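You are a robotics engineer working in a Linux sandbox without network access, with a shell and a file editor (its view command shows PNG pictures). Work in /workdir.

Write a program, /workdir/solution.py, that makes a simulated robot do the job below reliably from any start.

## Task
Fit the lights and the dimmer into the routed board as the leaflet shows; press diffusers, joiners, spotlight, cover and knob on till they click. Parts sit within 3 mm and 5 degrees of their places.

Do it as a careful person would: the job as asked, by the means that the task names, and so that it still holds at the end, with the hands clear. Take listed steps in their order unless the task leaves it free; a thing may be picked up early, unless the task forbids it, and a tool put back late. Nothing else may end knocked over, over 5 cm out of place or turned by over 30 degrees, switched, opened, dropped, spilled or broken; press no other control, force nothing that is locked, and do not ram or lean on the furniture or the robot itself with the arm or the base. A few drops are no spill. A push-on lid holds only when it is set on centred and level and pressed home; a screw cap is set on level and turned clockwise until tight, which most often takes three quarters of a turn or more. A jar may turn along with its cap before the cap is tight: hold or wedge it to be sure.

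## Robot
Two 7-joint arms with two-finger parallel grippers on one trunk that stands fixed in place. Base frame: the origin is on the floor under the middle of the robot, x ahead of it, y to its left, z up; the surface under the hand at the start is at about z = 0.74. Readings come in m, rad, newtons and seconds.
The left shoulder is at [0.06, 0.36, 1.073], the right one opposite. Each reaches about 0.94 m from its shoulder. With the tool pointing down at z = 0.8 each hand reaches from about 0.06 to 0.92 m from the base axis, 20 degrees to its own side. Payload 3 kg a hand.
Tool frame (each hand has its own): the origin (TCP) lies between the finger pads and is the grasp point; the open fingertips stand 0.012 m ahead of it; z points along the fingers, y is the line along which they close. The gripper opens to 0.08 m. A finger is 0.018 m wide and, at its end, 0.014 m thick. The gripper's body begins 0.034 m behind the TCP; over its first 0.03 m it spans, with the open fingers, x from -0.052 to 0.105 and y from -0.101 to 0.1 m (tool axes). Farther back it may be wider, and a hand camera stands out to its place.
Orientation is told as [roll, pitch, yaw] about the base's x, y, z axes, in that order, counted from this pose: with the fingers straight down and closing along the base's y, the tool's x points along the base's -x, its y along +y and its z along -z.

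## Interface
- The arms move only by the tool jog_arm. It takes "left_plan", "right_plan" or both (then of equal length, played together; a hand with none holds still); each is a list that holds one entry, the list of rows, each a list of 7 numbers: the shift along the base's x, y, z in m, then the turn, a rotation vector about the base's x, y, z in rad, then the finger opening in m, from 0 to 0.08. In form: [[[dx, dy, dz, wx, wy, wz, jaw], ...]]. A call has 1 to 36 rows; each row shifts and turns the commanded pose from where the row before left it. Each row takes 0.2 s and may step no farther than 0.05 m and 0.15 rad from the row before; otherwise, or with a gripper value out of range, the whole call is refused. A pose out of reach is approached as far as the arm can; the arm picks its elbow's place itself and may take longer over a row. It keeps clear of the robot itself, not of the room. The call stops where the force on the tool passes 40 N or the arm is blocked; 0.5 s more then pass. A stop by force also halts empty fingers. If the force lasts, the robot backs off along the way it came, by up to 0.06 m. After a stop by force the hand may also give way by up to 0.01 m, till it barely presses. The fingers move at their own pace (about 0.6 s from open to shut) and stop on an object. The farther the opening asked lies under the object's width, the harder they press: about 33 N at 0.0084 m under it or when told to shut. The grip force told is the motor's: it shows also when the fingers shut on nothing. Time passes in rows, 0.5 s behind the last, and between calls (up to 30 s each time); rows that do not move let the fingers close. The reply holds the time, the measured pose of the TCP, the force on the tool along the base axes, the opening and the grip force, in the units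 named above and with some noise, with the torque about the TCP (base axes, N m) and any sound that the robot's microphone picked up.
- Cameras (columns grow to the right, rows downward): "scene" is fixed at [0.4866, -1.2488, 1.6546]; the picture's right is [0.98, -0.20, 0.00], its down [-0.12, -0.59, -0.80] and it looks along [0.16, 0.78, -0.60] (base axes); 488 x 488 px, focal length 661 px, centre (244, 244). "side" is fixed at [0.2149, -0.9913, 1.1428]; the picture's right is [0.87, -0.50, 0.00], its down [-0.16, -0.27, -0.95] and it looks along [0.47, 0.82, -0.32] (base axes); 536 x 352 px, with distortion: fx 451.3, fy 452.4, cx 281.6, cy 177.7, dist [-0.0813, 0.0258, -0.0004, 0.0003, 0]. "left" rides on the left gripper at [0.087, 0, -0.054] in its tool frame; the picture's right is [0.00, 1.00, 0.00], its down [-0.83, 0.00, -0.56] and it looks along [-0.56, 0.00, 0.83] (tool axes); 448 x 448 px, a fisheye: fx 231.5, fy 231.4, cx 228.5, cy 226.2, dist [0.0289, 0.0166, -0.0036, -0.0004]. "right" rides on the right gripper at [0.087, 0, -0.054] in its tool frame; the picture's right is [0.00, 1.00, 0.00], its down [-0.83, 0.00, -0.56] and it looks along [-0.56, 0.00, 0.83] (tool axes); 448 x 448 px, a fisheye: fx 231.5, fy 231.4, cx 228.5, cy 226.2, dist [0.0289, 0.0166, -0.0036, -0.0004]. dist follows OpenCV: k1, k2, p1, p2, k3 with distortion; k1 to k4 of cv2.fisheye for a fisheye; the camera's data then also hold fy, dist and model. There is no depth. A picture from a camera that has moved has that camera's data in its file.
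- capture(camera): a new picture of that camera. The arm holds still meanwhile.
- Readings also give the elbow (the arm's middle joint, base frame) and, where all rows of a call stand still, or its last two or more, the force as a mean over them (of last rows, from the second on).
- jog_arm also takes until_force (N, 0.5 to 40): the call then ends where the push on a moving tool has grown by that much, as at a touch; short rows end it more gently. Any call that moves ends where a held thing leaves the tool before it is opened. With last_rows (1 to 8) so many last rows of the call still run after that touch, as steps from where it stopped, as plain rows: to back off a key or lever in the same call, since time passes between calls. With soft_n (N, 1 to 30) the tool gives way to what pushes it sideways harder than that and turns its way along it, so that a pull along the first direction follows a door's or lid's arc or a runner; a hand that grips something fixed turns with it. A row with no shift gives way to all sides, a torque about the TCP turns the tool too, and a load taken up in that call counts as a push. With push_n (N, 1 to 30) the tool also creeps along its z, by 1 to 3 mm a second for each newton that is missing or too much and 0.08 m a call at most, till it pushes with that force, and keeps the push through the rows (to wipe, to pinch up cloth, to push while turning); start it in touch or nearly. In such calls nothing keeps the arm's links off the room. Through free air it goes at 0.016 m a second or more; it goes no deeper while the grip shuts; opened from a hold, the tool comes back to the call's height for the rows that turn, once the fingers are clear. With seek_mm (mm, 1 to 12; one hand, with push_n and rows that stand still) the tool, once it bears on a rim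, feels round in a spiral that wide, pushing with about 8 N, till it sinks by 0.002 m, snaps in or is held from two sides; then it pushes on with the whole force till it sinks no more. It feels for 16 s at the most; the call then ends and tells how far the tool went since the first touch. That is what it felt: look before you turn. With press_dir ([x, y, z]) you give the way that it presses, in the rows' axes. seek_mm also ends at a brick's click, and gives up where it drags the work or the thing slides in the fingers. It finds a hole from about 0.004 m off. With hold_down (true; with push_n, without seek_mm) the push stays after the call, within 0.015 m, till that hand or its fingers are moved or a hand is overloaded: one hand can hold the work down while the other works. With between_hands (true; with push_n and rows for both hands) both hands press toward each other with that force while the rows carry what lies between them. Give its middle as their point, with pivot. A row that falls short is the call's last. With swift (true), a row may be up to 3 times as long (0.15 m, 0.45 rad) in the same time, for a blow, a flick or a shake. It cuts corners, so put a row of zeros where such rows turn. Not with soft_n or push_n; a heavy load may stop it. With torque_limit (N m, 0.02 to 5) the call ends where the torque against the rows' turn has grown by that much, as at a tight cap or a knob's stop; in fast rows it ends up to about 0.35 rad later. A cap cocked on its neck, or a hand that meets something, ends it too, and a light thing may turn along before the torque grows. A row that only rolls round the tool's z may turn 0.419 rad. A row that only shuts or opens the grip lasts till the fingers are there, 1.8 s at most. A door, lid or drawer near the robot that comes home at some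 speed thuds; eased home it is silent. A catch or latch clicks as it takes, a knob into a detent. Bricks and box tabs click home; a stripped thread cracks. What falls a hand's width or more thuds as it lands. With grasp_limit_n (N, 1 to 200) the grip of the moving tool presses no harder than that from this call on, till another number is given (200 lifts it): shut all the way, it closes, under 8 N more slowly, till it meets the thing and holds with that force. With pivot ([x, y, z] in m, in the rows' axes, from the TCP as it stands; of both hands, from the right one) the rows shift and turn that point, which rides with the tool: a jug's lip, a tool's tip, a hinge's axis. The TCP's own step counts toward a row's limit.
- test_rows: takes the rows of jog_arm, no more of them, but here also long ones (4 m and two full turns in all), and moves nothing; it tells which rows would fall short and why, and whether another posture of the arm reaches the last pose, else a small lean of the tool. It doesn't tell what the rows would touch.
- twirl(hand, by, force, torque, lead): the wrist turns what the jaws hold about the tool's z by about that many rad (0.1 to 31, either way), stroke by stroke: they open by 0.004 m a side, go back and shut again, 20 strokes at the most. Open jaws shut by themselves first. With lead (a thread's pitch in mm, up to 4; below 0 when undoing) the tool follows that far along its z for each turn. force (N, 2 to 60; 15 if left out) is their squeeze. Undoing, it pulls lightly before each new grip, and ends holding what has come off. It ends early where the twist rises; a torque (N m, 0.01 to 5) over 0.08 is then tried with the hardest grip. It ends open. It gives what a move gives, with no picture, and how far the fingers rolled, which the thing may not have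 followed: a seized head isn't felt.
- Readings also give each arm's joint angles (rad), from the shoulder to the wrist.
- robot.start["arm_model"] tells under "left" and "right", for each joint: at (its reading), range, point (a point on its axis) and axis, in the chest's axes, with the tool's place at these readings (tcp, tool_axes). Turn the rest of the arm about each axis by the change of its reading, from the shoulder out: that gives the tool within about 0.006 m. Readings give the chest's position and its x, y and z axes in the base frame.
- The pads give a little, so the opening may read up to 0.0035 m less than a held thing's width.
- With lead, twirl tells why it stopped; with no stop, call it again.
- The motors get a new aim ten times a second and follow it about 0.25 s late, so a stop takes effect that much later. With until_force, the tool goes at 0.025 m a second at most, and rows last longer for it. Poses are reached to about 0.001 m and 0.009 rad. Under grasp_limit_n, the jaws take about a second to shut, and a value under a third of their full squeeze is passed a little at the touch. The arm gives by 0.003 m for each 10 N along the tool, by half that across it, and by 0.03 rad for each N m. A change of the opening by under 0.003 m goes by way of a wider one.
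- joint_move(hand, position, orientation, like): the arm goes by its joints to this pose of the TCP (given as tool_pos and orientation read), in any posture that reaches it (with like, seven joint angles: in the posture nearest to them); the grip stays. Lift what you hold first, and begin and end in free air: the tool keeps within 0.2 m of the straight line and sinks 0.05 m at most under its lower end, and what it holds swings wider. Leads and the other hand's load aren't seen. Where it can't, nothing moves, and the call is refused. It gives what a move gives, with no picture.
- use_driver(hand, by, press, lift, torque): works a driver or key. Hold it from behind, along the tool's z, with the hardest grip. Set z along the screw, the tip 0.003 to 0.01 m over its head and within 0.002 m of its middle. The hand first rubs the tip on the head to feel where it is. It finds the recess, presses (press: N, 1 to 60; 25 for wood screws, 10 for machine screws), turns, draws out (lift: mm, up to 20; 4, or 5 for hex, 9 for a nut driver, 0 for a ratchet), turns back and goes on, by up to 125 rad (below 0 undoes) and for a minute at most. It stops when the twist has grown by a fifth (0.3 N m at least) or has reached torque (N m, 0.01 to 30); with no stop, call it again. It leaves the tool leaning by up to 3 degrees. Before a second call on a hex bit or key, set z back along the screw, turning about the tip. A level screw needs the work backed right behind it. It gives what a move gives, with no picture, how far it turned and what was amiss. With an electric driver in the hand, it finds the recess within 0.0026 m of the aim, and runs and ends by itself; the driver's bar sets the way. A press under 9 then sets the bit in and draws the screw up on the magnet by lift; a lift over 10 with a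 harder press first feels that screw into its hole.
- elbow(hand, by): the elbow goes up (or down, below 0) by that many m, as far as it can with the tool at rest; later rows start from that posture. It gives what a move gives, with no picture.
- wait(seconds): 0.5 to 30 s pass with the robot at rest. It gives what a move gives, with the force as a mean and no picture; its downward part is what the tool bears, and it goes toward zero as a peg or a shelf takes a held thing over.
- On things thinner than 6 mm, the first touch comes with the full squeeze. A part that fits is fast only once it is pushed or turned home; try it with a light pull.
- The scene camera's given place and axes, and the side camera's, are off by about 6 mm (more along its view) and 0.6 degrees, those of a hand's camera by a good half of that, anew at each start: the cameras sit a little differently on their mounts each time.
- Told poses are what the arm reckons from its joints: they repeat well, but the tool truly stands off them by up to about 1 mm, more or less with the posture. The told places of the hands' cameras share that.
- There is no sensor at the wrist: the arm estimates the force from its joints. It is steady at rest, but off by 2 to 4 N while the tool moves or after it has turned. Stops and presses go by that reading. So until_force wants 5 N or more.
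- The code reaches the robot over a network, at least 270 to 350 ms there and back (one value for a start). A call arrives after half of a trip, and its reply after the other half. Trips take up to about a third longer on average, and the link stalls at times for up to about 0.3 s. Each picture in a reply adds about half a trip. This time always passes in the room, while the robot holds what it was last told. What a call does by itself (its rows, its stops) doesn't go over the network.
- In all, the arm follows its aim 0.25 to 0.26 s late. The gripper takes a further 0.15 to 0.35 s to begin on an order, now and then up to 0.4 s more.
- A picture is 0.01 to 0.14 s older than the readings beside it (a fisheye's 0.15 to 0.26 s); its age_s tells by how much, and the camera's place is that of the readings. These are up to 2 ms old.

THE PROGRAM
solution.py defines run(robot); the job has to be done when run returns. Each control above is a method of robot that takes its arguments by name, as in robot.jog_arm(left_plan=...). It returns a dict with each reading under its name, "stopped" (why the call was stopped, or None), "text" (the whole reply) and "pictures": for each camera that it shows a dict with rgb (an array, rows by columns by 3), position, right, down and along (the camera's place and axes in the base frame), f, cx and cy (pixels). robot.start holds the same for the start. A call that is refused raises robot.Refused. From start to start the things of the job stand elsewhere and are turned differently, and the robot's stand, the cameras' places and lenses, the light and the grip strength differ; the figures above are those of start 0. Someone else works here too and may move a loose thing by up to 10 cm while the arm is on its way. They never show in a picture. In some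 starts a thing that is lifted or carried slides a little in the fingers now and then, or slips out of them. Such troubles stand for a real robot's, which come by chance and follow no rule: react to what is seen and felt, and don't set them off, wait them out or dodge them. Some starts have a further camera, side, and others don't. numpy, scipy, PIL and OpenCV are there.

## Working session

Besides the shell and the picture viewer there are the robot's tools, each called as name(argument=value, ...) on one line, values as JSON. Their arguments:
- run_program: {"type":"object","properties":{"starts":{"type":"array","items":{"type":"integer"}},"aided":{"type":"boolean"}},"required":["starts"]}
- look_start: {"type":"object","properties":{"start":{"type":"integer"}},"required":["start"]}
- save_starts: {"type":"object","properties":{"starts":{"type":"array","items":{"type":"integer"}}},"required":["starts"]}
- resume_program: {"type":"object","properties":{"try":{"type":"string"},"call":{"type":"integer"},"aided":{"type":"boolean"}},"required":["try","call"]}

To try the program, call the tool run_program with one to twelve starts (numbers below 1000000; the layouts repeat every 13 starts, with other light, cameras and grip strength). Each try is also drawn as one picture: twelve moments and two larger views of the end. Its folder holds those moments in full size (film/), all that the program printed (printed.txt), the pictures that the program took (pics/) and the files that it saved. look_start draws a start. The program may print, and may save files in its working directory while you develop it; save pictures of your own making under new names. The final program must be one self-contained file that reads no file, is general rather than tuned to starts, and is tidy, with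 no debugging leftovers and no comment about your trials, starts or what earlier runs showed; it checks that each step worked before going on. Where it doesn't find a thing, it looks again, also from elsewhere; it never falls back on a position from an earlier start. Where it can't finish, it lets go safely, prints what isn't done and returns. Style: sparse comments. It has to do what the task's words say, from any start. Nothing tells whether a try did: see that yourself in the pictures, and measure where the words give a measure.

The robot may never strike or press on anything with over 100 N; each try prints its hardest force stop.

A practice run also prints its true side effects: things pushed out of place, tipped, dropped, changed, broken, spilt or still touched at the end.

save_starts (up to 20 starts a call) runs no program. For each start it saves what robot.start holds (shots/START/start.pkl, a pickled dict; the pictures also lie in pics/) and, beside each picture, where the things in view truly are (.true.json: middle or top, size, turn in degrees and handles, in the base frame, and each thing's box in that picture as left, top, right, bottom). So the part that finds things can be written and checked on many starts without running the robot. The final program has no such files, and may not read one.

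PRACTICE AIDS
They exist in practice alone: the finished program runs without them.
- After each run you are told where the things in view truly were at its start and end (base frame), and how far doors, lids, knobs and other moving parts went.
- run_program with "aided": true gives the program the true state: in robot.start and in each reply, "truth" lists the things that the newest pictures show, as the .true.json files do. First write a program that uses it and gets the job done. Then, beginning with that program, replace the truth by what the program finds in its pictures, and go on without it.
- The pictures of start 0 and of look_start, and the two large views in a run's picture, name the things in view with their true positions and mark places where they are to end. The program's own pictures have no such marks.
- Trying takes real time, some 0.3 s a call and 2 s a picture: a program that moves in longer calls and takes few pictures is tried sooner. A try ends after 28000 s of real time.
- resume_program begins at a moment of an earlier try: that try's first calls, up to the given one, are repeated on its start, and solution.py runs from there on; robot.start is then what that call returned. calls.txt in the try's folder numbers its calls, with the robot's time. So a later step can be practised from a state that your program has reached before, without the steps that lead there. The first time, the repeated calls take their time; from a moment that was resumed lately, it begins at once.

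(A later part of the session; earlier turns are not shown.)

```bash
cd /workdir && cat src/d_plan.py
```

```text
# ---------------------------------------------------------------- the arm and hand among the things

def box_points(x, y, z, pitch):
    """Points on the two faces of a box (mm, tool frame) that face down when the hand leans."""
    x, y, z = (np.linspace(low, high, int((high - low) / pitch) + 2) for low, high in (x, y, z))
    return np.r_[corners(x, y, z[-1:]), corners(x[:1], y, z)] * MM


BODY_BOXES = np.array([((-19, 19), (-102, 102), (-45, -34)), ((-27, 27), (-104, 104), (-100, -45)),
                       ((-53, -25), (-19, 19), (-93, -47)), ((25, 110), (-16, 16), (-90, -42)),
                       ((-48, 48), (-85, 85), (-130, -100))])
FINGER_BOXES = np.array([((-9, 9), (0, 13.5), (-7, 12)), ((-10, 10), (6, 19), (-22, -12)),
                         ((-11, 11), (6, 26), (-34, -22))])
BODY = np.vstack([box_points(*box, 10) for box in BODY_BOXES])
FINGER = np.vstack([box_points(*box, pitch) for box, pitch in zip(FINGER_BOXES, (4, 7, 7))])
MAX_STRETCH, TWIST_MIDDLE, TWIST_SPAN = 0.712, -0.785, 2.74
LEANS = np.array([0, 10, 20, 30, 40]) * DEG
ROOMS = np.array([0, 2, 3.5, 5.5, 8]) * MM


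def finger_points(gap):
    one = FINGER + [0, gap / 2, 0]
    return np.r_[one, one * [1, -1, 1]]


def hand_boxes(gap):
    fingers = FINGER_BOXES * MM + [[0], [gap / 2], [0]]
    boxes = np.r_[BODY_BOXES * MM, fingers, fingers * [[1], [-1], [1]]]
    return boxes.mean(2), np.ptp(boxes, axis=2) / 2


def hands_apart(gap, others, other_gap):
    """Clearance between a hand and another one, at each of the given poses in its frame (by separating axes)."""
    (middles, halves), (other_middles, other_halves) = hand_boxes(gap), hand_boxes(other_gap)
    theirs = others[:, :3, :3].swapaxes(1, 2)
    own = np.broadcast_to(np.eye(3), theirs.shape)
    crossed = np.cross(own[:, :, None], theirs[:, None]).reshape(-1, 9, 3)
    axes = unit(np.concatenate([own, theirs, crossed], 1)).swapaxes(1, 2)
    placed = other_middles @ theirs + others[:, None, :3, 3]
    apart = abs((placed @ axes)[:, None] - (middles @ axes)[:, :, None])
    apart -= (halves @ abs(axes))[:, :, None] + (other_halves @ abs(theirs @ axes))[:, None]
    return apart.max(3).min((1, 2))


def tool_at(position, heading, lean):
    """Tool poses. heading: the side that the camera is on; lean: how far the fingers swing toward that side."""
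    heading, lean = np.broadcast_arrays(heading, lean, np.asarray(position)[..., 0])[:2]
    c, s, up, out = np.cos(heading), np.sin(heading), np.cos(lean), np.sin(lean)
    tools = np.tile(np.eye(4), heading.shape + (1, 1))
    for column, axis in enumerate(([c * up, s * up, out], [s, -c, 0 * c], [c * out, s * out, -up])):
        tools[..., :3, column] = np.stack(axis, -1)
    tools[..., :3, 3] = position
    return tools


def heading_of(tool):
    return np.arctan2(tool[0, 1], -tool[1, 1])


def tip_drop(lean):
    """How far the lowest corner of a fingertip lies under the TCP."""
    return 0.012 * np.cos(lean) + 0.009 * abs(np.sin(lean))


def fingertips_on(point, heading, lean):
    """Tool poses whose fingertips bear on the point."""
    tools = tool_at(point, heading, lean)
    edge = np.multiply.outer(np.where(np.asarray(lean) > 0.03, -0.009, 0), [1, 0, 0]) + [0, 0, 0.012]
    tools[..., :3, 3] -= np.einsum("...ij,...j->...i", tools[..., :3, :3], edge)
    return tools


class Reach:
    """What a tool pose asks of one arm; side is 1 for the left arm and -1 for the right."""

    def __init__(self, shoulder, side):
        self.shoulder, self.side = np.array(shoulder), side

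    def posture(self, tools):
        """The distance from shoulder to wrist, and the angles of the last two joints."""
        x, y, z = np.einsum("...i,...ij->j...", tools[..., :3, 3] - self.shoulder, tools[..., :3, :3])
        along, across = z - 0.207, np.hypot(x, y) - 0.088
        stretch = np.hypot(along, across)
        forearm = np.arccos(np.clip((0.0476 + stretch ** 2) / (0.7856 * stretch), -1, 1)) + 0.211
        twist = wrap(self.side * np.arctan2(-y, -x) - TWIST_MIDDLE) + TWIST_MIDDLE
        return stretch, np.arctan2(across, along) - forearm, twist

    def strain(self, tools):
        """0 for easy poses, 1 at the limit of what is planned with, more beyond it."""
        stretch, bend, twist = self.posture(tools)
        return np.maximum.reduce([(stretch - MAX_STRETCH) / 0.04 + 1, (0.25 - bend) / 0.55,
                                  (abs(twist - TWIST_MIDDLE) - TWIST_SPAN) / 0.3 + 1, 0 * bend])


MAP = Grid((0.3, -0.9), (1.2, 0.8), MM)


def paint(image, points, value):
    outline = cv2.convexHull(((points[:, 1::-1] - MAP.low[::-1]) / MAP.cell * 16).round().astype(np.int32))
    cv2.fillConvexPoly(image, outline, float(value), shift=4)


class Terrain:
    """Height map of everything on the table; the hand's body keeps a wider berth than its fingers."""

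    def __init__(self, height, table):
        self.height, self.table = height, table
        self.wide = cv2.dilate(height, np.ones((13, 13), np.uint8)) + 0.004

    def sink(self, tools, points, wide=False):
        """How far the tools would have to rise for the points to clear it."""
        world = points @ tools[..., :3, :3].swapaxes(-1, -2) + tools[..., None, :3, 3]
        return ((self.wide if wide else self.height)[MAP.index(world)] - world[..., 2]).max(-1)

    def room(self, tools, width):
        """How far each finger can open from a part of that width; below 0 if the hand doesn't fit at all."""
        room, fits = np.full(len(tools), -1.0), np.flatnonzero(self.sink(tools, BODY, True) < 0)
        for extra in ROOMS:
            fits = fits[self.sink(tools[fits], finger_points(width + 2 * extra)) < -0.0005]
            room[fits] = extra
        return room


class Grips:
    """All ways to hold a part at one pose: cost by arm, by hold (lean and offset) and by heading."""

    def __init__(self, part, pose, reaches, terrain=None, least_room=0.0):
        shape = part.shape
        shares = (0, -0.1, 0.1) if shape.period < np.pi else (0, -0.1, 0.1, -0.22, 0.22)
        lean, share = corners(LEANS, shares).T[:, :, None]
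        heading = yaw_of(pose) + np.arange(0, 2 * np.pi - 0.01, shape.period or 15 * DEG)
        offset = share * (shape.length if shape.period else 0.03)
        position = np.stack(np.broadcast_arrays(offset * np.cos(heading), offset * np.sin(heading),
                                                part.tip + tip_drop(lean)), -1)
        self.pose, self.tools = pose, tool_at(pose[:3, 3] + position, heading, lean)
        strain = np.array([reach.strain(self.tools) for reach in reaches])
        self.twist = np.array([reach.posture(self.tools)[2] for reach in reaches])
        self.cost = np.where(strain > 1, np.inf, strain ** 2) + ((lean / DEG - 15) / 40) ** 2 + abs(share) * 2
        self.cost += RANDOM.random(strain.shape) * 0.3 * max(part.moves - 3, 0) if upright(pose) else np.inf
        self.room = np.full(self.tools.shape[:2], ROOMS[-1])
        if terrain:
            useful = np.isfinite(self.cost).any(0)
            self.room[useful] = terrain.room(self.tools[useful], shape.width)
            self.cost += np.where(self.room < least_room, np.inf, (1 - self.room / ROOMS[-1]) ** 2 * 1.5)


@dataclass
class Move:
    """One arm takes a part from one tool pose to another: kind is fit, set down, stand up, drag, push or pull."""
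    cost: float
    kind: str = ""
    part: object = None
    arm: int = 0
    start: object = None
    end: object = None
    width: float = 0.0
    end_gap: float = 0.0

    @property
    def possible(self):
        return np.isfinite(self.cost)

    @property
    def opening(self):
        return max(self.end_gap - 0.003, self.width + 0.003)


NO_MOVE = Move(np.inf)


def cheapest(moves):
    return min(moves, key=lambda move: move.cost, default=NO_MOVE)


def link(kind, part, first, second):
    """The best carry between two sets of grips."""
    cost = first.cost[..., None] + second.cost[..., None, :] + 0.2 * abs(first.twist[..., None] - second.twist[..., None, :])
    arm, hold, i, j = best = np.unravel_index(cost.argmin(), cost.shape)
    return Move(cost[best] + 2, kind, part, arm, first.tools[hold, i], second.tools[hold, j],
                part.shape.width, part.shape.width + 2 * second.room[hold, j])


def closing_lines(shape, pose):
    """The directions along which the fingers can close on a part, however it lies."""
    x, y, z = pose[:3, :3].T
    if shape.round:
        level = unit(np.cross(UP, z) + 1e-6 * x)
        return [line for line in turn(np.outer(np.arange(12) * 15 * DEG, z)) @ level if abs(line[2]) < 0.25]
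    lines = [line for line in ([y, z] if shape.slim else [y]) if abs(line[2]) < 0.45]
    if shape.slim and not lines:
        lines = [unit(np.cross(UP, x))]
    return lines + [x] * int(shape.length < 0.07 and abs(x[2]) < 0.45)


def grip_offsets(shape):
    return np.linspace(-1, 1, 5) * min(0.045, shape.length / 2 - 0.01) if shape.slim else np.zeros(1)


def free_grips(part, reaches, terrain, with_part):
    """The ways to pick up a part that needn't stand upright, as moves without an end."""
    shape, pose = part.shape, part.pose
    depths = [(-6, 0), (-3, 0.1)] + [(0, 0.8), (3, 2)] * int(not shape.round or abs(pose[2, 2]) > 0.7)
    for line, sign in itertools.product(closing_lines(shape, pose), (1, -1)):
        heading, slope = np.arctan2(sign * line[0], -sign * line[1]), np.arcsin(sign * line[2])
        roll = turn(flat(0, 0, 0, heading)[:3, 0] * -np.clip(slope, -15 * DEG, 15 * DEG))
        width = np.ptp(apply(pose, shape.hull) @ line)
        offsets = grip_offsets(shape) if width < shape.length / 2 else [0]
        for lean, offset in corners(np.array([-20, -10, 0, 15, 30, 40]) * DEG, offsets):
            middle = apply(pose, shape.middle + [offset, 0, 0]) + UP * tip_drop(lean)
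            tools = np.array([frame(middle + UP * z * MM, roll @ tool_at(middle, heading, lean)[:3, :3]) for z, _ in depths])
            room = np.where(with_part.sink(tools, BODY, True) < 0, terrain.room(tools, width), -1)
            costs = [cost + (1 - r / ROOMS[-1]) ** 2 * 1.5 + (r < ROOMS[2]) * 3 if r >= ROOMS[1] else np.inf
                     for r, (_, cost) in zip(room, depths)]
            tool, cost = tools[np.argmin(costs)], min(costs) + 3 * abs(slope) + 10 * abs(offset) + 0.5 * abs(lean)
            for arm, reach in enumerate(reaches):
                if np.isfinite(cost) and reach.strain(tool) <= 1:
                    yield Move(2 + cost + reach.strain(tool) ** 2, "stand up", part, arm, tool, width=width)


def between_pads(shape, hold):
    """A pose in the tool frame, centred between the pads and turned flush with them."""
    line, middle = hold[1, :3], apply(hold, shape.middle)
    faces = np.r_[np.eye(3), -np.eye(3), [unit(line * [1, 1, 0]) * shape.round]]
    face = faces[np.argmax(faces @ line)]
    rotation = hold[:3, :3] @ turn(swing(face, line) * (face @ line > np.cos(20 * DEG)))
    return frame(middle * [1, 0, 1] - rotation @ shape.middle, rotation)


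def aligned(shape, hold, tool, place):
    """The tool pose, turned as little as possible, that puts the held part at the place."""
    change = yaw_of(tool @ hold) - yaw_of(place)
    change -= wrap(change, shape.period) if shape.period else 0
    return place @ flat(0, 0, 0, change) @ inv(hold)


def stance(shape, tool, hold, gap):
    """The most upright pose in which the hand can put the held part on a table, if it would then stand up."""
    pose = tool @ hold
    axis = pose[:3, :3].T @ unit(swing(UP, pose[:3, 2]))
    for tilt in np.arange(0, 0.72 * shape.tipping, 3 * DEG):
        rest = shape.resting(turn(axis * tilt))
        hand = rest @ inv(hold)
        if (hand[2, 2] < -np.cos(42 * DEG) and apply(hand, BODY)[:, 2].min() > 0.0055
                and apply(hand, finger_points(gap + 0.007))[:, 2].min() > 0.001):
            return rest
    return None


def best_take(part, hold, gap):
    """The cost and the pose, in the part's frame, of the other hand's best upright grip on a held part."""
    shape = part.shape
    heading, lean, offset = corners(np.arange(0, 2 * np.pi - 0.01, shape.period or 15 * DEG), LEANS, grip_offsets(shape)).T
    takes = tool_at(np.c_[offset, 0 * offset, max(part.tip, 0.006) + tip_drop(lean)], heading, lean)
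    ways = [frame(UP * first) @ hold @ takes @ frame(-UP * second)
            for first, second in ((0, 0), (0.02, 0), (0.045, 0), (0, 0.02), (0, 0.045))]
    apart = np.min([hands_apart(gap + 0.008, way, shape.width + 0.008) for way in ways], 0)
    cost = np.where(apart < 0.004, np.inf, 3 * ramp(apart, 0.015, 0.004) + 0.5 * lean + 5 * abs(offset)) + ways[0][:, 2, 2] + 1
    return cost.min(), takes[cost.argmin()]


def waiting_pose(tool):
    """Where a hand stands, fingers down, before it turns toward the other one."""
    return frame(backed(tool, 0.16)[:3, 3], turn(swing(tool[:3, 2], -UP)) @ tool[:3, :3])


def meeting(reaches, between):
    """Poses of the left and the right tool for a hand-over; between: the right one in the left one's frame."""
    def cost(tools):
        return sum(reach.strain(tool) ** 2 + 2 * reach.strain(waiting_pose(tool)) ** 2 + 3 * tool[2, 2] - tool[0, 2]
                   for reach, tool in zip(reaches, tools))

    facing = turn(swing(unit(UP - between[:3, 2] + 1e-4), [0, -1, 0]))
    lefts = [frame((0.66, 0, TABLE + 0.21), turn([0, roll, 0]) @ facing) for roll in np.arange(24) * 15 * DEG]
    return min(((left, left @ between) for left in lefts), key=cost)


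def route(reach, start, twist, goal, terrain, gap, load=None):
    """Waypoints up, across and down; they swing toward the shoulder where reach or tall things ask for it."""
    def bearing(tool):
        return np.arctan2(*(tool[:3, 3] - reach.shoulder)[1::-1])

    expected = bearing(goal) - bearing(start) + reach.side * (reach.posture(goal)[2] - twist)
    spin = expected + wrap(heading_of(goal) - heading_of(start) - expected)
    tilt = rotvec(turn(-spin * UP) @ goal[:3, :3] @ start[:3, :3].T)
    shift = goal[:3, 3] - start[:3, 3]
    shares = np.linspace(0, 1, int(max(norm(shift) / 0.012, abs(spin) / 0.07, norm(tilt) / 0.04)) + 2)
    line = np.array([frame(start[:3, 3] + t * shift, turn(t * spin * UP) @ turn(t * tilt) @ start[:3, :3]) for t in shares])
    pulls = np.arange(-4, 25) * 0.01
    tools = np.repeat(line[:, None], len(pulls), 1)
    tools[..., :2, 3] += unit(reach.shoulder[:2] - line[:, None, :2, 3]) * pulls[:, None]
    low = finger_points(gap)[::3] if load is None else np.r_[finger_points(gap)[::3], load]
    lowest = (tools[..., 2, :3] @ low.T).min(-1) + tools[..., 2, 3]
    rise = np.maximum.reduce([terrain.sink(tools, BODY, True) + 0.003, terrain.sink(tools, low, True) + 0.004,
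                              TABLE + 0.043 - lowest])
    needed = tools[..., 2, 3] + rise
    tools[..., 2, 3] += rise.clip(0)
    strain = reach.strain(tools)
    cost = 0.3 * strain ** 2 + 30 * (strain - 0.9).clip(0) + 30 * (lowest + rise - TABLE - 0.06).clip(0) * (rise > 0) + abs(pulls)
    if load is not None:
< truncated lines 302-333 >
... side = ((MAP.points() - foot[:2, 3]) @ foot[:2, :2]).transpose(2, 0, 1)
        sheet = (abs(side) < 0.215) & (back > -0.004)
        self.fixed[sheet] = TABLE + np.minimum(0.004 + (back[sheet] + 0.004) * 2.2, 0.28)

    def known(self, without=()):
        return [part for part in self.parts if part.pose is not None and part not in without]

    def bodies(self, without=()):
        return [apply(part.pose, solid.hull) for part in self.known(without) for solid in part.shape.solids]

    def at_seat(self, part):
        """Whether a loose part lies in or on its seat, so that a push may bring it home."""
        off = inv(self.board @ part.seat) @ part.pose
        askew = abs(wrap(yaw_of(off), part.shape.period)) if part.shape.period else 0
        return norm(off[:2, 3]) < 0.0025 and off[2, 3] < part.depth + 0.002 and tilt_of(off) < 8 * DEG and askew < 3 * DEG

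    def rides(self, part):
        return part.seated or rest_height(self.board, part.centre) > TABLE

    def move_board(self, board):
        for part in self.known():
            if self.rides(part):
                part.pose = board @ inv(self.board) @ part.pose
        self.board = board

    def terrain(self, without=(), added=()):
        height = self.fixed.copy()
        if self.board is not None:
            paint(height, apply(self.board, BOARD.hull), TABLE + BOARD.height)
            for pocket in POCKETS:
                paint(height, apply(self.board, pocket_outline(*pocket)), TABLE + 0.014)
        unsure = [grown(np.array([[*part.last[:2], rest_height(self.board, part.last) + 0.04]]), 0.09)
                  for part in self.parts
                  if part.pose is None and part.last is not None and part.searches < SEARCHES and part not in without]
        for points in sorted([*self.bodies(without), *added, *unsure], key=lambda points: points[:, 2].max()):
            paint(height, points, points[:, 2].max())
        return Terrain(np.maximum(height, self.fixed * (self.fixed > TABLE + 0.001)), self.table)

    def grips(self, part, pose, terrain):
        return Grips(part, pose, self.reaches, terrain, ROOMS[2])

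    def seat_grips(self, part, terrain, board=None):
        seat = (self.board if board is None else board) @ part.seat
        return Grips(part, shifted(seat, UP * part.let_go), self.reaches, terrain, ROOMS[1])

    def elbow_room(self, terrain, keep_out=()):
        """Distance to the nearest step, edge or thing, wherever a part could be set down."""
        height = terrain.height
        even = cv2.morphologyEx(height, cv2.MORPH_GRADIENT, np.ones((3, 3), np.uint8)) < 1e-4
        free = even & ((abs(height - TABLE) < 1e-4) & self.table | (abs(height - TABLE - BOARD.height) < 1e-4))
        free = free.astype(np.uint8)
        for points in keep_out:
            paint(free, points, 0)
        return cv2.distanceTransform(free, cv2.DIST_L2, 3) * MAP.cell

    def spots(self, shape, near, terrain, keep_out=()):
        """Free places for a part, as (cost, pose): the best of each patch of the table."""
        space = self.elbow_room(terrain, keep_out)
        outline = np.r_[loop(shape.body.size, 0)[:, :3], [[0, 0, 0]]]
        centres = corners(np.arange(0.57, 0.86, 0.008), self.board[1, 3] + np.arange(-0.45, 0.46, 0.008), (0,))
        patches = {}
        for yaw in yaw_of(self.board) + (np.arange(0, shape.period - 0.01, 30 * DEG) if shape.period else np.zeros(1)):
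            clearance = space[MAP.index(centres[:, None] + apply(flat(0, 0, 0, yaw), outline))].min(1)
            for centre, clear in zip(centres[clearance > 0.009], clearance[clearance > 0.009]):
                height = rest_height(self.board, centre)
                cost = 2 * ramp(clear, 0.035, 0.009) ** 2 + 0.8 * (height > TABLE) + norm(centre[:2] - near[:2])
                key = (*(centre[:2] // 0.05), yaw)
                if cost < patches.get(key, (np.inf,))[0]:
                    patches[key] = cost, flat(*centre[:2], height, yaw)
        return list(patches.values())

    def set_down(self, part, terrain, here, onward, keep_out=()):
        """The best move to a free place; onward prices the rest of the way from the grips there."""
        def by_way_of(cost, pose, terrain):
            there = self.grips(part, pose, terrain)
            move = link("set down", part, here, there)
            move.cost += cost + onward(there)
            return move

        if not np.isfinite(here.cost).any():
            return NO_MOVE
        spots = self.spots(part.shape, part.centre, terrain, keep_out)
        hopes = sorted((by_way_of(*spot, None).cost, k, spot) for k, spot in enumerate(spots))
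        best = NO_MOVE
        for hope, _, spot in hopes[:60]:
            if hope < best.cost:
                best = cheapest([best, by_way_of(*spot, terrain)])
        return best

    def resting_place(self, part, reach, rest, hold, gap, near):
        """Where to put down a held part that is to rest that way: its pose there, and how far the fingers may open."""
        terrain, shape = self.terrain([part]), part.shape
        seats = [grown(apply(self.board @ other.seat, other.shape.hull), 0.015) for other in self.parts]
        turns = [flat(0, 0, 0, yaw) @ rest for yaw in np.arange(0, 2 * np.pi - 0.01, shape.period or 30 * DEG)]
        spots = self.spots(shape, near, terrain, seats)
        costs, poses = zip(*((cost, spot @ turned) for cost, spot in spots for turned in turns))
        tools = np.array(poses) @ inv(hold)
        strain = reach.strain(tools)
        cost = np.array(costs) + 2 * strain ** 2 + 20 * (strain > 1) + 10 * (0.64 - tools[:, 0, 3]).clip(0)
        best = np.argsort(cost)[:400]
        room = terrain.room(tools[best], gap)
        pick = np.argmin(cost[best] + (1 - room / ROOMS[-1]) ** 2 * 3 + 10 * (room < 0))
        return poses[best[pick]], gap + 2 * max(room[pick] - 0.001, 0.002)

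    def stand_up(self, part, terrain, without=()):
        """The best grip from which one hand, or the two together, can put the part down upright."""
        best = NO_MOVE
        for move in sorted(free_grips(part, self.reaches, terrain, self.terrain(without)), key=lambda move: move.cost):
            hold = inv(move.start) @ part.pose
            rest = stance(part.shape, move.start, hold, move.width) if move.cost < best.cost else None
            if rest is not None:
                move.cost += 2 * tilt_of(rest) / part.shape.tipping
            elif move.cost + 3 < best.cost:
                move.cost += 3 + best_take(part, hold, move.width)[0]
            else:
                continue
            best = cheapest([best, move])
        return best

    def drag(self, part, terrain, onward):
        """Pulls a part that can't be gripped to where it can, with both fingertips or one of them on its top."""
        shape, best = part.shape, NO_MOVE
        top = np.r_[part.centre[:2], apply(part.pose, shape.body.hull)[:, 2].max() + 0.002 * shape.slim]
        outline = grown(apply(part.pose, shape.skin), 0.003)
        blocked = terrain.height > part.hull[:, 2].min() + 0.002
        for (arm, reach), aside in itertools.product(enumerate(self.reaches), np.array([0, 22, -22, 34, -34, 46, -46]) * MM):
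            bearing, gap = np.arctan2(*(part.centre - reach.shoulder)[1::-1]), max(2 * abs(aside) - 0.014, 0)
            depths = [-0.3] if shape is MODULE else [-0.25, 0, 0.25]
            heading, lean, depth = corners(bearing + np.arange(-45, 46, 7.5) * DEG, LEANS[2:], depths).T
            tools = fingertips_on(top, heading, lean)
            tools[:, :3, 3] += tools[:, :3, 1] * aside + np.cross(UP, tools[:, :3, 1]) * depth[:, None] * shape.width
            for direction in bearing + np.arange(75, 290, 15) * DEG:
                strain, across = np.zeros(len(tools)), abs(np.sin(direction - yaw_of(part.pose))) * shape.slim
                for length in np.arange(0, 0.2, 0.015):
                    shift = length * np.array([np.cos(direction), np.sin(direction), 0])
                    moved, pose = tools + frame(shift) - np.eye(4), shifted(part.pose, shift)
                    strain = np.maximum(strain, reach.strain(moved))
                    free = np.flatnonzero(strain < 1.1)
                    strain[free] += 9 * (np.maximum(terrain.sink(moved[free], BODY, True),
                                                    terrain.sink(moved[free], finger_points(gap)[::2], True)) > 0)
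                    if strain.min() > 1.1 or length and (blocked[MAP.index(outline + shift)].any()
                                                         or not self.table[MAP.index(pose[:3, 3])]):
                        break
                    costs = np.where(strain > 1.1, np.inf, 3 + (aside != 0) + strain - 2 * depth + across + 5 * length)
                    cost, k = costs.min(), costs.argmin()
                    if length and cost + onward(pose, None) < best.cost:
                        cost += onward(pose, terrain)
                        best = cheapest([best, Move(cost, "drag", part, arm, tools[k], moved[k], shape.width, gap)])
        return best

    def reachable(self, part, seat):
        """Prices the rest of the way for a part dragged to some pose, as if it then stood upright."""
        def onward(pose, terrain):
            standing = levelled(frame(apply(pose, part.shape.middle), pose[:3, :3]), rest_height(self.board, pose[:3, 3]))
            grips = self.grips(part, standing, terrain)
            return min(link("fit", part, grips, seat).cost, 7 + 2 * grips.cost.min())

        return onward

    def push(self, part, seat):
        arm, *best = np.unravel_index(seat.cost.argmin(), seat.cost.shape)
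        return Move(seat.cost.min(), "push", part, arm, seat.tools[tuple(best)])

    def toward_seat(self, part, without=()):
        """The first move on the best way to the part's seat."""
        terrain = self.terrain([part, *without])
        here, seat = self.grips(part, part.pose, terrain), self.seat_grips(part, terrain)
        if not np.isfinite(seat.cost).any():
            return NO_MOVE
        if self.at_seat(part) and not part.pushed:
            return self.push(part, seat)
        best = link("fit", part, here, seat)
        if best.cost > 5.5:
            best = cheapest([best, self.set_down(part, terrain, here, lambda grips: link("fit", part, grips, seat).cost)])
        if not best.possible:
            best = self.stand_up(part, terrain, without)
        return best if best.possible else self.drag(part, terrain, self.reachable(part, seat))

    def out_of_the_way(self, part, keep_out, board=None):
        terrain = self.terrain([part])
        here, seat = self.grips(part, part.pose, terrain), self.seat_grips(part, None, board)
        best = self.set_down(part, terrain, here, lambda grips: min(link("fit", part, grips, seat).cost, 7 + grips.cost.min()),
                             keep_out)
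        if not best.possible:
            best = self.stand_up(part, terrain)
        return best if best.possible else self.drag(part, terrain, self.reachable(part, seat))

    def next_move(self, part):
        """A move for the part itself or, failing that, for a loose part that is in its way."""
        twins = [other for other in self.known() if other.shape is part.shape and not other.seated]
        moves = {}
        for twin in twins:
            part.pose, twin.pose = twin.pose, part.pose
            moves[twin] = self.toward_seat(part)
            part.pose, twin.pose = twin.pose, part.pose
        twin = min(twins, key=lambda other: moves[other].cost)
        part.pose, twin.pose, move = twin.pose, part.pose, moves[twin]
        if move.possible:
            return move
        sites = [part.hull, apply(self.board @ part.seat, part.shape.hull)]
        loose = sorted((other for other in self.known([part]) if not other.seated),
                       key=lambda other: min(distance(other.hull, site) for site in sites))
        for blockers in [[other] for other in loose[:4]] + [loose[:count] for count in (2, 3, 4)]:
            freed = self.toward_seat(part, blockers)
            if freed.possible:
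                way = np.r_[part.hull, part.hull + ((freed.end - freed.start)[:3, 3] if freed.kind == "drag" else 0)]
                keep_out = [grown(way, 0.02), grown(sites[1], 0.02)] + [other.hull for other in blockers]
                move = cheapest(self.out_of_the_way(other, keep_out) for other in blockers)
                if move.possible:
                    break
        return move

    def work_place(self):
        """Where to pull the board so that all its places are within easy reach."""
        board, costs = self.board, {}
        edge = MAP.low[0] + MAP.cell * self.table[:, MAP.index(board[:3, 3])[1]].argmax()
        margin = apply(board, BOARD.hull)[:, 0].min() - edge
        for pull in [0.0, *np.arange(0.025, min(margin + 0.068, 0.135), 0.015)]:
            goal = shifted(board, [-pull, 0, 0])
            costs[pull] = 10 * pull + 2 * (pull > 0) + 40 * max(0, pull - margin - 0.015) + 2.5 * len(self.in_the_way(goal))
            self.board, done = goal, []
            for part in self.parts:
                cost = self.seat_grips(part, self.terrain(self.parts, done)).cost.min((1, 2))
                nearer = int(part.shape.period != np.pi if part.pose is None else part.pose[1, 3] < 0)
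                costs[pull] += min(2 * cost[nearer], 2 * cost.min() + 3, 50)
                done += [apply(goal @ part.seat, solid.hull) for solid in part.shape.solids]
            self.board = board
        return shifted(board, [-min(costs, key=costs.get), 0, 0])

    def board_off(self, goal):
        return norm(goal[:2, 3] - self.board[:2, 3])

    def in_the_way(self, goal):
        swept = np.r_[apply(self.board, BOARD.hull), apply(goal, BOARD.hull)]
        return [part for part in self.known()
                if self.board_off(goal) and not self.rides(part) and distance(part.hull, swept) < 0.005]

    def toward(self, goal):
        """The next move that gets the board to the goal: clear its way, then pinch it between near edge and pocket."""
        if self.in_the_way(goal):
            return cheapest(self.out_of_the_way(part, [apply(goal, BOARD.hull)], goal) for part in self.in_the_way(goal))
        place, width = min(RIMS, key=lambda rim: (self.board @ rim[0])[0, 3])
        terrain, moves = self.terrain(), []
        for heading, lean in corners(yaw_of(place) + np.array([0, np.pi]), LEANS):
            grip = tool_at(place[:3, 3] + UP * (0.0165 + tip_drop(lean)), heading, lean)
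            start, end = self.board @ grip, goal @ grip
            if max(terrain.sink(start, finger_points(width + 0.006)), terrain.sink(start, BODY, True)) < 0:
                moves += [Move(reach.strain(start) ** 2 + reach.strain(end) ** 2 + (lean - 0.25) ** 2, "pull", None, arm,
                               start, end, width) for arm, reach in enumerate(self.reaches) if reach.strain(start) <= 1]
        return cheapest(moves)
```

```bash
cd /workdir && cat src/a_geom.py src/e_arm.py src/z_dev.py
```

```text
"""Assembles the light panel: light bars, diffusers, joiners, spotlight, dimmer module, cover and knob."""
import contextlib
import copy
import itertools
from dataclasses import dataclass

import cv2
import numpy as np
from numpy.linalg import inv, norm
from scipy.ndimage import maximum_filter1d
from scipy.optimize import least_squares
from scipy.signal import argrelmin
from scipy.spatial.transform import Rotation

MM = 0.001
DEG = np.pi / 180
TABLE = 0.740
UP = np.array([0.0, 0.0, 1.0])
RANDOM = np.random.default_rng(0)


# ---------------------------------------------------------------- frames

def frame(position=(0, 0, 0), rotation=np.eye(3)):
    pose = np.eye(4)
    pose[:3, :3], pose[:3, 3] = rotation, position
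    return pose


def turn(vector):
    return Rotation.from_rotvec(vector).as_matrix()


def rotvec(rotation):
    return Rotation.from_matrix(rotation).as_rotvec()


def flat(x, y, z, yaw=0.0):
    c, s = np.cos(yaw), np.sin(yaw)
    return np.array([[c, -s, 0, x], [s, c, 0, y], [0, 0, 1, z], [0, 0, 0, 1]])


def shifted(pose, by):
    return frame(pose[:3, 3] + by, pose[:3, :3])


def backed(tool, by):
    return shifted(tool, -by * tool[:3, 2])


def levelled(pose, z):
    return flat(*pose[:2, 3], z, yaw_of(pose))


def apply(pose, points):
    return np.asarray(points, float) @ pose[:3, :3].T + pose[:3, 3]


def yaw_of(pose):
    return np.arctan2(pose[1, 0], pose[0, 0])


def tilt_of(pose):
    return np.arccos(np.clip(pose[2, 2], -1, 1))


def wrap(angle, period=2 * np.pi):
    return (angle + period / 2) % period - period / 2


def unit(vector):
    return vector / (norm(vector, axis=-1, keepdims=True) + 1e-12)


def swing(start, end):
    """The shortest turn from one direction to another, as a rotation vector."""
    axis = np.cross(start, end)
    return unit(axis) * np.arctan2(norm(axis), np.dot(start, end))


def corners(*spans):
    return np.array(list(itertools.product(*spans)), float)


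def grown(points, margin):
    """The points of a body, widened on the level."""
    angles = np.arange(8) * np.pi / 4
    return (points[:, None] + margin * np.c_[np.cos(angles), np.sin(angles), 0 * angles]).reshape(-1, 3)


def distance(first, second):
    """Gap between the footprints of two convex bodies; below 0 where they overlap."""
    angles = np.arange(180) * 2 * DEG
    directions = np.array([np.cos(angles), np.sin(angles)])
    return ((first[:, :2] @ directions).min(0) - (second[:, :2] @ directions).max(0)).max()


# ---------------------------------------------------------------- shapes (given in mm)

ANY, DARK, WARM, GOLD = (0, 0, 0), (-0.58, -0.58, -0.58), (0.8, 0.55, 0), (0.6, 0.2, -0.8)


def edge_rows(points, tangents, normals, tint, weight):
    """Edge samples: point, tangent, outward normal, colour of the inside against the outside, weight."""
    rows = np.empty((len(points), 13))
    rows[:, :3], rows[:, 3:6], rows[:, 6:9] = np.multiply(points, MM), tangents, normals
    rows[:, 9:12], rows[:, 12] = tint, weight
    return rows


def loop(size, z, tint=ANY, at=(0, 0), weight=1.0):
    """A level circle (size is its diameter) or rectangle (size is a pair)."""
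    if np.isscalar(size):
        angles = np.linspace(0, 2 * np.pi, int(np.clip(size, 8, 44)), endpoint=False)
        normals = np.c_[np.cos(angles), np.sin(angles), 0 * angles]
        points = normals * size / 2
    else:
        points, normals = [], []
        for axis, sign in itertools.product((0, 1), (-1, 1)):
            half = max(size[1 - axis] / 2 - 2, 0)
            for along in np.linspace(-half, half, int(np.clip(half * 0.8, 1, 12 + half / 5))):
                normals.append(np.eye(3)[axis] * sign)
                points.append(normals[-1] * size[axis] / 2 + np.eye(3)[1 - axis] * along)
    return edge_rows(np.add(points, [*at, z]), np.cross(UP, normals), normals, tint, weight)


@dataclass
class Prism:
    size: object
    bottom: float
    top: float

    def __post_init__(self):
        self.round = np.isscalar(self.size)
        if self.round:
            angles = np.arange(16) * np.pi / 8
            sides, reach = np.c_[np.cos(angles), np.sin(angles), 0 * angles], [self.size * 0.48] * 16
            outline = sides[:, :2] * self.size * 0.505
        else:
            sides, reach = np.r_[np.eye(3)[:2], -np.eye(3)[:2]], np.tile(self.size, 2) / 2
            outline = corners((-0.5, 0.5), (-0.5, 0.5)) * self.size
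        self.planes = np.r_[sides, [UP, -UP]], (np.r_[reach, self.top, -self.bottom] - 0.5) * MM
        self.hull = np.array([[*p, z] for p in outline for z in (self.bottom, self.top)]) * MM

    def uprights(self, eye):
        """The vertical edges, or a cylinder's outline as seen from the eye."""
        if self.round:
            half = np.arccos(min(1, self.size / 2 * MM / (norm(eye[:2]) + 1e-9)))
            angles = np.arctan2(eye[1], eye[0]) + np.array([-half, half])
            feet = np.c_[np.cos(angles), np.sin(angles)] * self.size / 2
        else:
            feet = corners((-0.5, 0.5), (-0.5, 0.5)) * self.size
        points = np.reshape([[*p, z] for p in feet for z in np.arange(self.bottom + 1.8, self.top - 1, 3)], (-1, 3))
        return edge_rows(points, UP, unit(points * [1, 1, 0]), ANY, 0.7)

    def hides(self, points, eye):
        normals, offsets = self.planes
        room, slope = offsets - points @ normals.T, (eye - points) @ normals.T
        crossing = room / np.where(abs(slope) < 1e-9, 1e-9, slope)
        enter = np.where(slope < 0, crossing, 0).max(1)
        return enter.clip(0) < np.where(slope >= 0, crossing, 1).min(1)


class Shape:
    """Origin in the middle of the underside; the first solid is the one that is gripped."""

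    def __init__(self, solids, loops, sunk=(), rounded=()):
        """sunk: edges deep in a groove. rounded: edges that only show as part of the outline."""
        self.loops, self.sunk, self.rounded = (np.vstack([np.zeros((0, 13)), *rows]) for rows in (loops, sunk, rounded))
        self.solids, self.body = solids, solids[0]
        self.round = self.body.round
        self.length, self.width = np.broadcast_to(self.body.size, 2) * MM
        self.height = self.body.top * MM
        self.middle = UP * self.height / 2
        self.hull = np.vstack([s.hull for s in solids])
        self.skin = np.vstack([loop(s.size, z)[:, :3] for s in solids for z in (s.bottom, s.top)])
        self.period = 0 if self.round else np.pi / 2 if self.length == self.width else np.pi
        self.slim = self.period == np.pi
        self.tipping = np.arctan2(self.hull[self.hull[:, 2] == 0, 1].max(), self.height / 2)

    def resting(self, rotation):
        """The pose with that turn in which the part touches level ground, its middle over the origin."""
        return frame(-np.r_[(rotation @ self.middle)[:2], (self.hull @ rotation[2]).min()], rotation)

    def rests(self):
        """The poses in which the part can lie on level ground."""
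        poses = [self.resting(turn([roll * DEG, 0, 0])) for roll in range(-1, 182)]
        heights = np.array([apply(pose, self.middle)[2] for pose in poses])
        return [poses[k] for k in argrelmin(heights)[0]]

    def in_sight(self, rows, eye):
        return rows[~np.any([solid.hides(rows[:, :3], eye) for solid in self.solids], axis=0)]

    def edges(self, eye):
        outline = self.in_sight(self.rounded, 2 * self.rounded[:, :3] - eye)
        ray = unit(eye - self.loops[:, :3])
        grazing = ((self.loops[:, 2] - self.middle[2]) * ray[:, 2] < 0) & ((ray * self.loops[:, 6:9]).sum(1) < 0.25)
        rows = np.vstack([self.loops[~grazing], outline] + [s.uprights(eye) for s in self.solids])
        ray = eye - self.sunk[:, :3]
        return np.r_[self.in_sight(rows[norm(np.cross(unit(eye - rows[:, :3]), rows[:, 3:6]), axis=1) > 0.3], eye),
                     self.sunk[ray[:, 2] > np.maximum(abs(ray[:, 1]), abs(ray[:, 0]) * 0.55)]]


def led_places(length):
    count = int((length - 8) / 12.5)
    return (np.arange(count) - (count - 1) / 2) * 12.5


def light_bar(length):
    leds = [loop((4, 3.2), 12, GOLD, (x, 0)) for x in led_places(length)]
    return Shape([Prism((length, 18), 0, 16)],
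                 [loop((length, 18), 16), loop((length - 5.4, 12.6), 16, DARK, weight=0.4),
                  loop((length, 18), 0, weight=0.3)], leds)


def diffuser(length):
    def facing(axis, rows):
        return rows[rows[:, 6 + axis] != 0]

    tongue = (length - 7, 10.6)
    return Shape([Prism((length, 18), 5.5, 14.5), Prism((length, 15), 13, 16.6), Prism(tongue, 0, 6)],
                 [facing(1, loop((length, 18), 14.7)), facing(0, loop((length, 14), 16.3)), loop((length, 18), 5.5),
                  loop(tongue, 0, weight=0.6), loop(tongue, 5.5, weight=0.6)],
                 rounded=[facing(1, loop((length, 16.4), 16))])


JOINER = Shape([Prism(30, 0, 22)], [loop(30, 21), loop(30, 1), loop(11.5, 22.2, GOLD, weight=2)])
SPOTLIGHT = Shape([Prism(54, 10, 22), Prism(48, 0, 10.5)],
                  [loop(52.5, 21.8), loop(53.6, 10, weight=0.4), loop(47.5, 0.3, weight=0.3)])
MODULE = Shape([Prism((44, 44), 0, 20), Prism(6, 20, 38)],
               [loop((43.4, 43.4), 19.7), loop((43.8, 43.8), 0.8), loop(6, 38, weight=0.5)]
               + [loop(5.6, 20.3, GOLD, at) for at in corners((-15, 15), (-15, 15))])
COVER = Shape([Prism((53, 53), 0, 15)],
              [loop((53, 53), 15), loop((53, 53), 0.3), loop(13.4, 15), loop((45.6, 45.6), 0, DARK)])
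KNOB = Shape([Prism(28, 0, 18)], [loop(26.2, 18), loop(28, 0.8), loop(8.4, 0, DARK, weight=3)])
LENGTHS = {"long": 210, "medium": 102, "short": 66}
CHANNELS = {"long": (0, 70, 0), "medium": (125, 0, 90), "short": (-125, 18, 90)}
JOINER_PLACES = [(-125, 70, 0), (125, 70, 0), (125, -70, 0)]
SPOT_PLACE, DIMMER_PLACE = (0, -30, 0), (-125, -56, 0)
POCKETS = [((211.6, 19.6), CHANNELS["long"]), ((19.6, 103.6), CHANNELS["medium"]), ((19.6, 67.6), CHANNELS["short"]),
           (49.6, SPOT_PLACE), ((45.6, 45.6), DIMMER_PLACE)] + [(31.6, at) for at in JOINER_PLACES]
BOARD = Shape([Prism((340, 220), 0, 24)],
              [loop((340, 220), 24, WARM)] + [loop(size, 24, DARK, at[:2]) for size, at in POCKETS])


# ---------------------------------------------------------------- driving an arm

class Slipped(Exception):
    """What a hand held is gone."""


class Arm:
    FINGERS_DOWN = np.diag([-1, 1, -1])

    def __init__(self, robot, name):
        start = robot.start
        self.robot, self.name, self.side = robot, name, 1 if name == "left" else -1
        shoulder = np.array(start["arm_model"][name]["point"][0]) @ start["chest axes"] + start["chest position"]
        self.reach = Reach(shoulder, self.side)
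        self.parking = tool_at((0.5, 0.45 * self.side, 1.0), np.pi, 0)
        self.held, self.sounds = 0.0, ""
        self.read(start)
        self.aim, self.jaw, self.parked, self.easy_joints = self.tool, 0.08, False, list(self.joints)
        self.mount = Mount(inv(self.tool) @ camera_frame(start["pictures"][name]))

    def read(self, reply):
        rotation = Rotation.from_euler("xyz", reply[f"{self.name}_orientation"]).as_matrix() @ self.FINGERS_DOWN
        self.tool = frame(reply[f"{self.name}_tool_pos"], rotation)
        self.gap, self.force = reply[f"{self.name}_finger_gap"], np.array(reply[f"{self.name}_ft_force"])
        self.joints = reply[f"{self.name}_joint angles"]
        self.sounds += "".join(line for line in reply["text"].splitlines() if line.startswith("heard"))
        log_reply(self, reply)  # DEV
        if self.held and self.gap < max(self.held - 0.008, 0.003):
            self.held, self.aim = 0.0, self.tool
            raise Slipped(self)

    @property
    def clicked(self):
        return self.sounds.rfind("snap") > self.sounds.rfind("pop")

    def follow(self, poses, jaw=None, speed=0.15, rest=0, **options):
        """Moves through the poses and then stands still for some rows; False if the call was stopped."""
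        if jaw is not None:
            self.jaw, self.held = float(np.clip(jaw, 0, 0.08)), 0.0
        rows = []
        for before, after in zip([self.aim, *poses], poses):
            step = np.r_[after[:3, 3] - before[:3, 3], rotvec(after[:3, :3] @ before[:3, :3].T)]
            count = int(max(norm(step[:3]) / (speed * 0.2), norm(step[3:]) / 0.145)) + 1
            rows += [[*(step / count).tolist(), self.jaw]] * count
        rows += [[0.0] * 6 + [self.jaw]] * rest
        rows = sabotage(self, rows, speed)  # DEV
        self.parked = False
        for first in range(0, len(rows), 36):
            reply = self.robot.jog_arm(**{f"{self.name}_plan": [rows[first:first + 36]]}, **options)
            self.read(reply)
            if reply["stopped"]:
                self.aim = self.tool
                return False
        self.aim = poses[-1] if len(poses) else self.aim
        return True

    def arrive(self, poses, jaw=None, **options):
        """Like follow, but tells whether the tool truly got there, and goes on from where it is."""
        arrived = self.follow(poses, jaw, rest=1, **options) and self.near(poses[-1], 0.004, 3 * DEG)
        if not arrived:
            print("fell short", self.name, rel(poses[-1], self.tool, np.eye(4)), self.joints)  # DEV
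            self.read(self.robot.wait(seconds=0.5))
        self.aim = self.tool
        return arrived

    def near(self, pose, shift, angle):
        return norm(pose[:3, 3] - self.tool[:3, 3]) < shift and norm(rotvec(pose[:3, :3] @ self.tool[:3, :3].T)) < angle

    def unwind(self):
        """Goes by the joints to the parking pose, in an easy posture."""
        orientation = Rotation.from_matrix(self.parking[:3, :3] @ self.FINGERS_DOWN).as_euler("xyz")
        with contextlib.suppress(self.robot.Refused):
            self.read(self.robot.joint_move(hand=self.name, position=self.parking[:3, 3].tolist(),
                                            orientation=orientation.tolist(), like=self.easy_joints))
            self.aim = self.tool

    def open(self, gap):
        self.follow([], gap, rest=1)

    def close_on(self, width):
        """Shuts the fingers; True if they stop on something of about that width."""
        self.open(0)
        self.held = self.gap if max(width - 0.008, 0.005) < self.gap < width + 0.004 else 0.0
        return self.held > 0

    def nudge(self, pose, **options):
        """Moves on from where the joints say the tool is, which makes up for the arm's small misses."""
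        self.aim = self.tool
        return self.follow([pose], **{"speed": 0.03, "rest": 1} | options)

    def raised(self, height):
        """The aim, put that far over where the tool is."""
        return shifted(self.aim, UP * (self.tool[2, 3] + height - self.aim[2, 3]))

    def wiggle(self, radius, twist):
        """Circles round the aim, so that what bears on a rim finds its hole."""
        angles = np.arange(17) * np.pi / 6
        poses = [frame(self.aim[:3, 3] + radius * np.array([np.cos(a), np.sin(a), 0]),
                       turn(UP * twist * np.sin(2.25 * a)) @ self.aim[:3, :3]) for a in angles]
        self.follow([*poses, self.aim], rest=1)

    def look(self):
        reply = self.robot.capture(camera=self.name)
        view = View(reply["pictures"][self.name], self.mount, self.tool, self.gap)
        log_view(self, view, reply)  # DEV
        return view


import pickle, sys, traceback
np.set_printoptions(suppress=True, precision=2, linewidth=200)
LOG = dict(views=[], hand=[], t=0, truth=None, lost=[])
OUT = []
_print = print
def print(*a, end="\n"): OUT.append(" ".join(map(str, a)) + end)
def P(*a): print("%6.1f" % LOG["t"], *a)
def log_reply(arm, reply):
    LOG["t"] = reply["time"]
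    extra = [l[:160] for l in reply["text"].split("\n") if l and not l.startswith(("left", "right", "time", "chest", "stops so far"))]
    if reply["stopped"] or extra: P("   [%s] %s %s" % (arm.name, (reply["stopped"] or "")[:90], extra), arm.tool[:3, 3].round(3).tolist(), "F", arm.force)
def log_view(arm, view, reply):
    pic = dict(reply["pictures"][arm.name]); pic["rgb"] = cv2.imencode(".png", np.asarray(pic["rgb"], np.uint8))[1]
    LOG["truth"] = reply.get("truth")
    view.index = len(LOG["views"])
    LOG["views"].append(dict(pic=pic, tool=arm.tool, hand=arm.name, gap=arm.gap, told=arm.mount.told, true=arm.mount.true, truth=LOG["truth"], t=LOG["t"]))
def vs_truth(name, pose, shape=None):
    ts = [t for t in LOG["truth"] or [] if t["name"].endswith(name)]
    if not ts: return ""
    c = pose[:3, 3] if shape is None else apply(pose, shape.hull).mean(0) * 0 + apply(pose, UP * shape.hull[:, 2].max() / 2)
    t = min(ts, key=lambda t: norm(c[:2] - t["centre"][:2]))
    return "truth d %s tilt %s/%.0f" % (((c - t["centre"]) * 1e3).round(1), t["tilt"], tilt_of(pose) / DEG)
def log_fit(tag, part, fit, q):
    name = part.name if part else "board"
    P("  v%d %s %s q %.2f seen %.2f at %s yaw %.1f" % (len(LOG["views"]) - 1, tag, name, q, fit.seen, fit.pose[:3, 3].round(4).tolist(), yaw_of(fit.pose) / DEG), vs_truth(name, fit.pose, part.shape if part else BOARD))
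def rel(a, b, axes):
    R = axes[:3, :3]
    return np.r_[(b[:3, 3] - a[:3, 3]) @ R * 1e3, rotvec(b[:3, :3] @ a[:3, :3].T) @ R / DEG].round(1)
def log_hand(part, view, hold, same, slid):
    axes = flat(0, 0, 0, heading_of(view.tool)); p = view.tool @ hold
    LOG["hand"].append((view.index, part.name, hold))
    P("  v%d hand same %.2f %s slid %.2f %s" % (view.index, same.support, rel(p, same.pose, axes), slid.support, rel(p, slid.pose, axes)), vs_truth(part.name, p, part.shape))
def log_step(tag, arm, aim, free):
    P("   ", tag, "off", rel(aim, arm.tool, flat(0, 0, 0, heading_of(aim))), "Fz %.1f" % (arm.force[2] - free), arm.force, "gap %.4f" % arm.gap)
def log_seat(part, fit, board):
    P("  seat", part.name, "q %.2f" % fit.support, rel(board @ part.seat, fit.pose, board @ part.seat), vs_truth(part.name, fit.pose, part.shape))
def log_move(job, m):
    f = lambda t: "-" if t is None else "(%.3f %.3f h%.0f)" % (t[0, 3], t[1, 3], heading_of(t) / DEG); r = job.arms[m.arm].reach
    P("== %s %s %s c%.1f lean %.0f %s>%s strain %.2f %.2f" % (m.kind, m.part.name if m.part else "board", "LR"[m.arm], m.cost, np.arccos(-m.start[2, 2]) / DEG, f(m.start), f(m.end), r.strain(m.start), 0 if m.end is None else r.strain(m.end)))
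def log_survey(job):
    print(); P("survey", [p.name for p in job.scene.parts if p.pose is None])
def log_lost(arm, part):
    P("LOST", part.name, "at", arm.tool[:3, 3].round(3).tolist(), "sabotage" if SAB.pop("done", 0) else "real")
    if LOG["truth"] is not None:
        arm.look(); P("   lies", [(t["centre"], t["tilt"]) for t in LOG["truth"] if t["name"].endswith(part.name)])
def log_lying(part, fit, place, views, levels):
    if len(views) == 1: return P("     blob", part.name, place[:2, 3].round(3).tolist(), "sup %.2f ev %.0f" % (fit.support, fit.evidence), fit.evidence > 0 and right_hue(part, fit.pose, views))
    LOG["lost"].append(dict(name=part.name, pose=fit.pose, place=place, views=[v.index for v in views], levels=levels, masks=[cv2.imencode(".png", v.open)[1] for v in views]))
    P("  v%d lying %s sup %.2f ev %.0f at %s levels %s" % (views[0].index, part.name, fit.support, fit.evidence, apply(fit.pose, part.shape.middle).round(3).tolist(), np.array(levels, float).round(3).tolist()), vs_truth(part.name, fit.pose, part.shape))
def log_meeting(giver, taker, part, hold):
    P("meeting", giver.name, giver.joints, taker.joints)
    if SAB.get("pictures"):
        LOG["hand"].append((taker.look().index, part.name, inv(taker.tool) @ giver.tool @ hold))
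SAB = {}
def sabotage(arm, rows, speed):
    if arm.held > 0 and speed > 0.1 and len(rows) > 6 and arm.tool[2, 2] < -0.7 and SAB.get("left", 0) > 0 and SAB["rng"].random() < SAB["chance"]:
        k = int(SAB["rng"].integers(2, min(len(rows), 33) - 2)); SAB["left"] -= 1; SAB["done"] = 1
        return rows[:k] + [r[:6] + [min(0.08, arm.held + 0.012)] for r in rows[k:k + 3]] + [[0.0] * 7] * 4
    return rows
def run(robot):
    job = Job(robot)
    try:
        if SAB: SAB["rng"] = np.random.default_rng(int(robot.start["left_tool_pos"][0] * 1e5 + robot.start["pictures"]["left"]["rgb"].sum()) + SAB.get("seed", 0))
        (EXPERIMENT or Job.work)(job); job.leave()
    except Exception:
        print(traceback.format_exc()); _print(traceback.format_exc()[-900:])
    finally:
        LOG["scene"] = [(p.name, p.pose, p.seated) for p in job.scene.parts], job.scene.board
        pickle.dump(LOG, open("log.pkl", "wb")); open("log.txt", "w").write("".join(OUT))
        _print("".join(l for l in "".join(OUT).splitlines(True) if any(k in l for k in ("LOST", "lies", "fitted", "fell short")))[-700:])
EXPERIMENT = None
```

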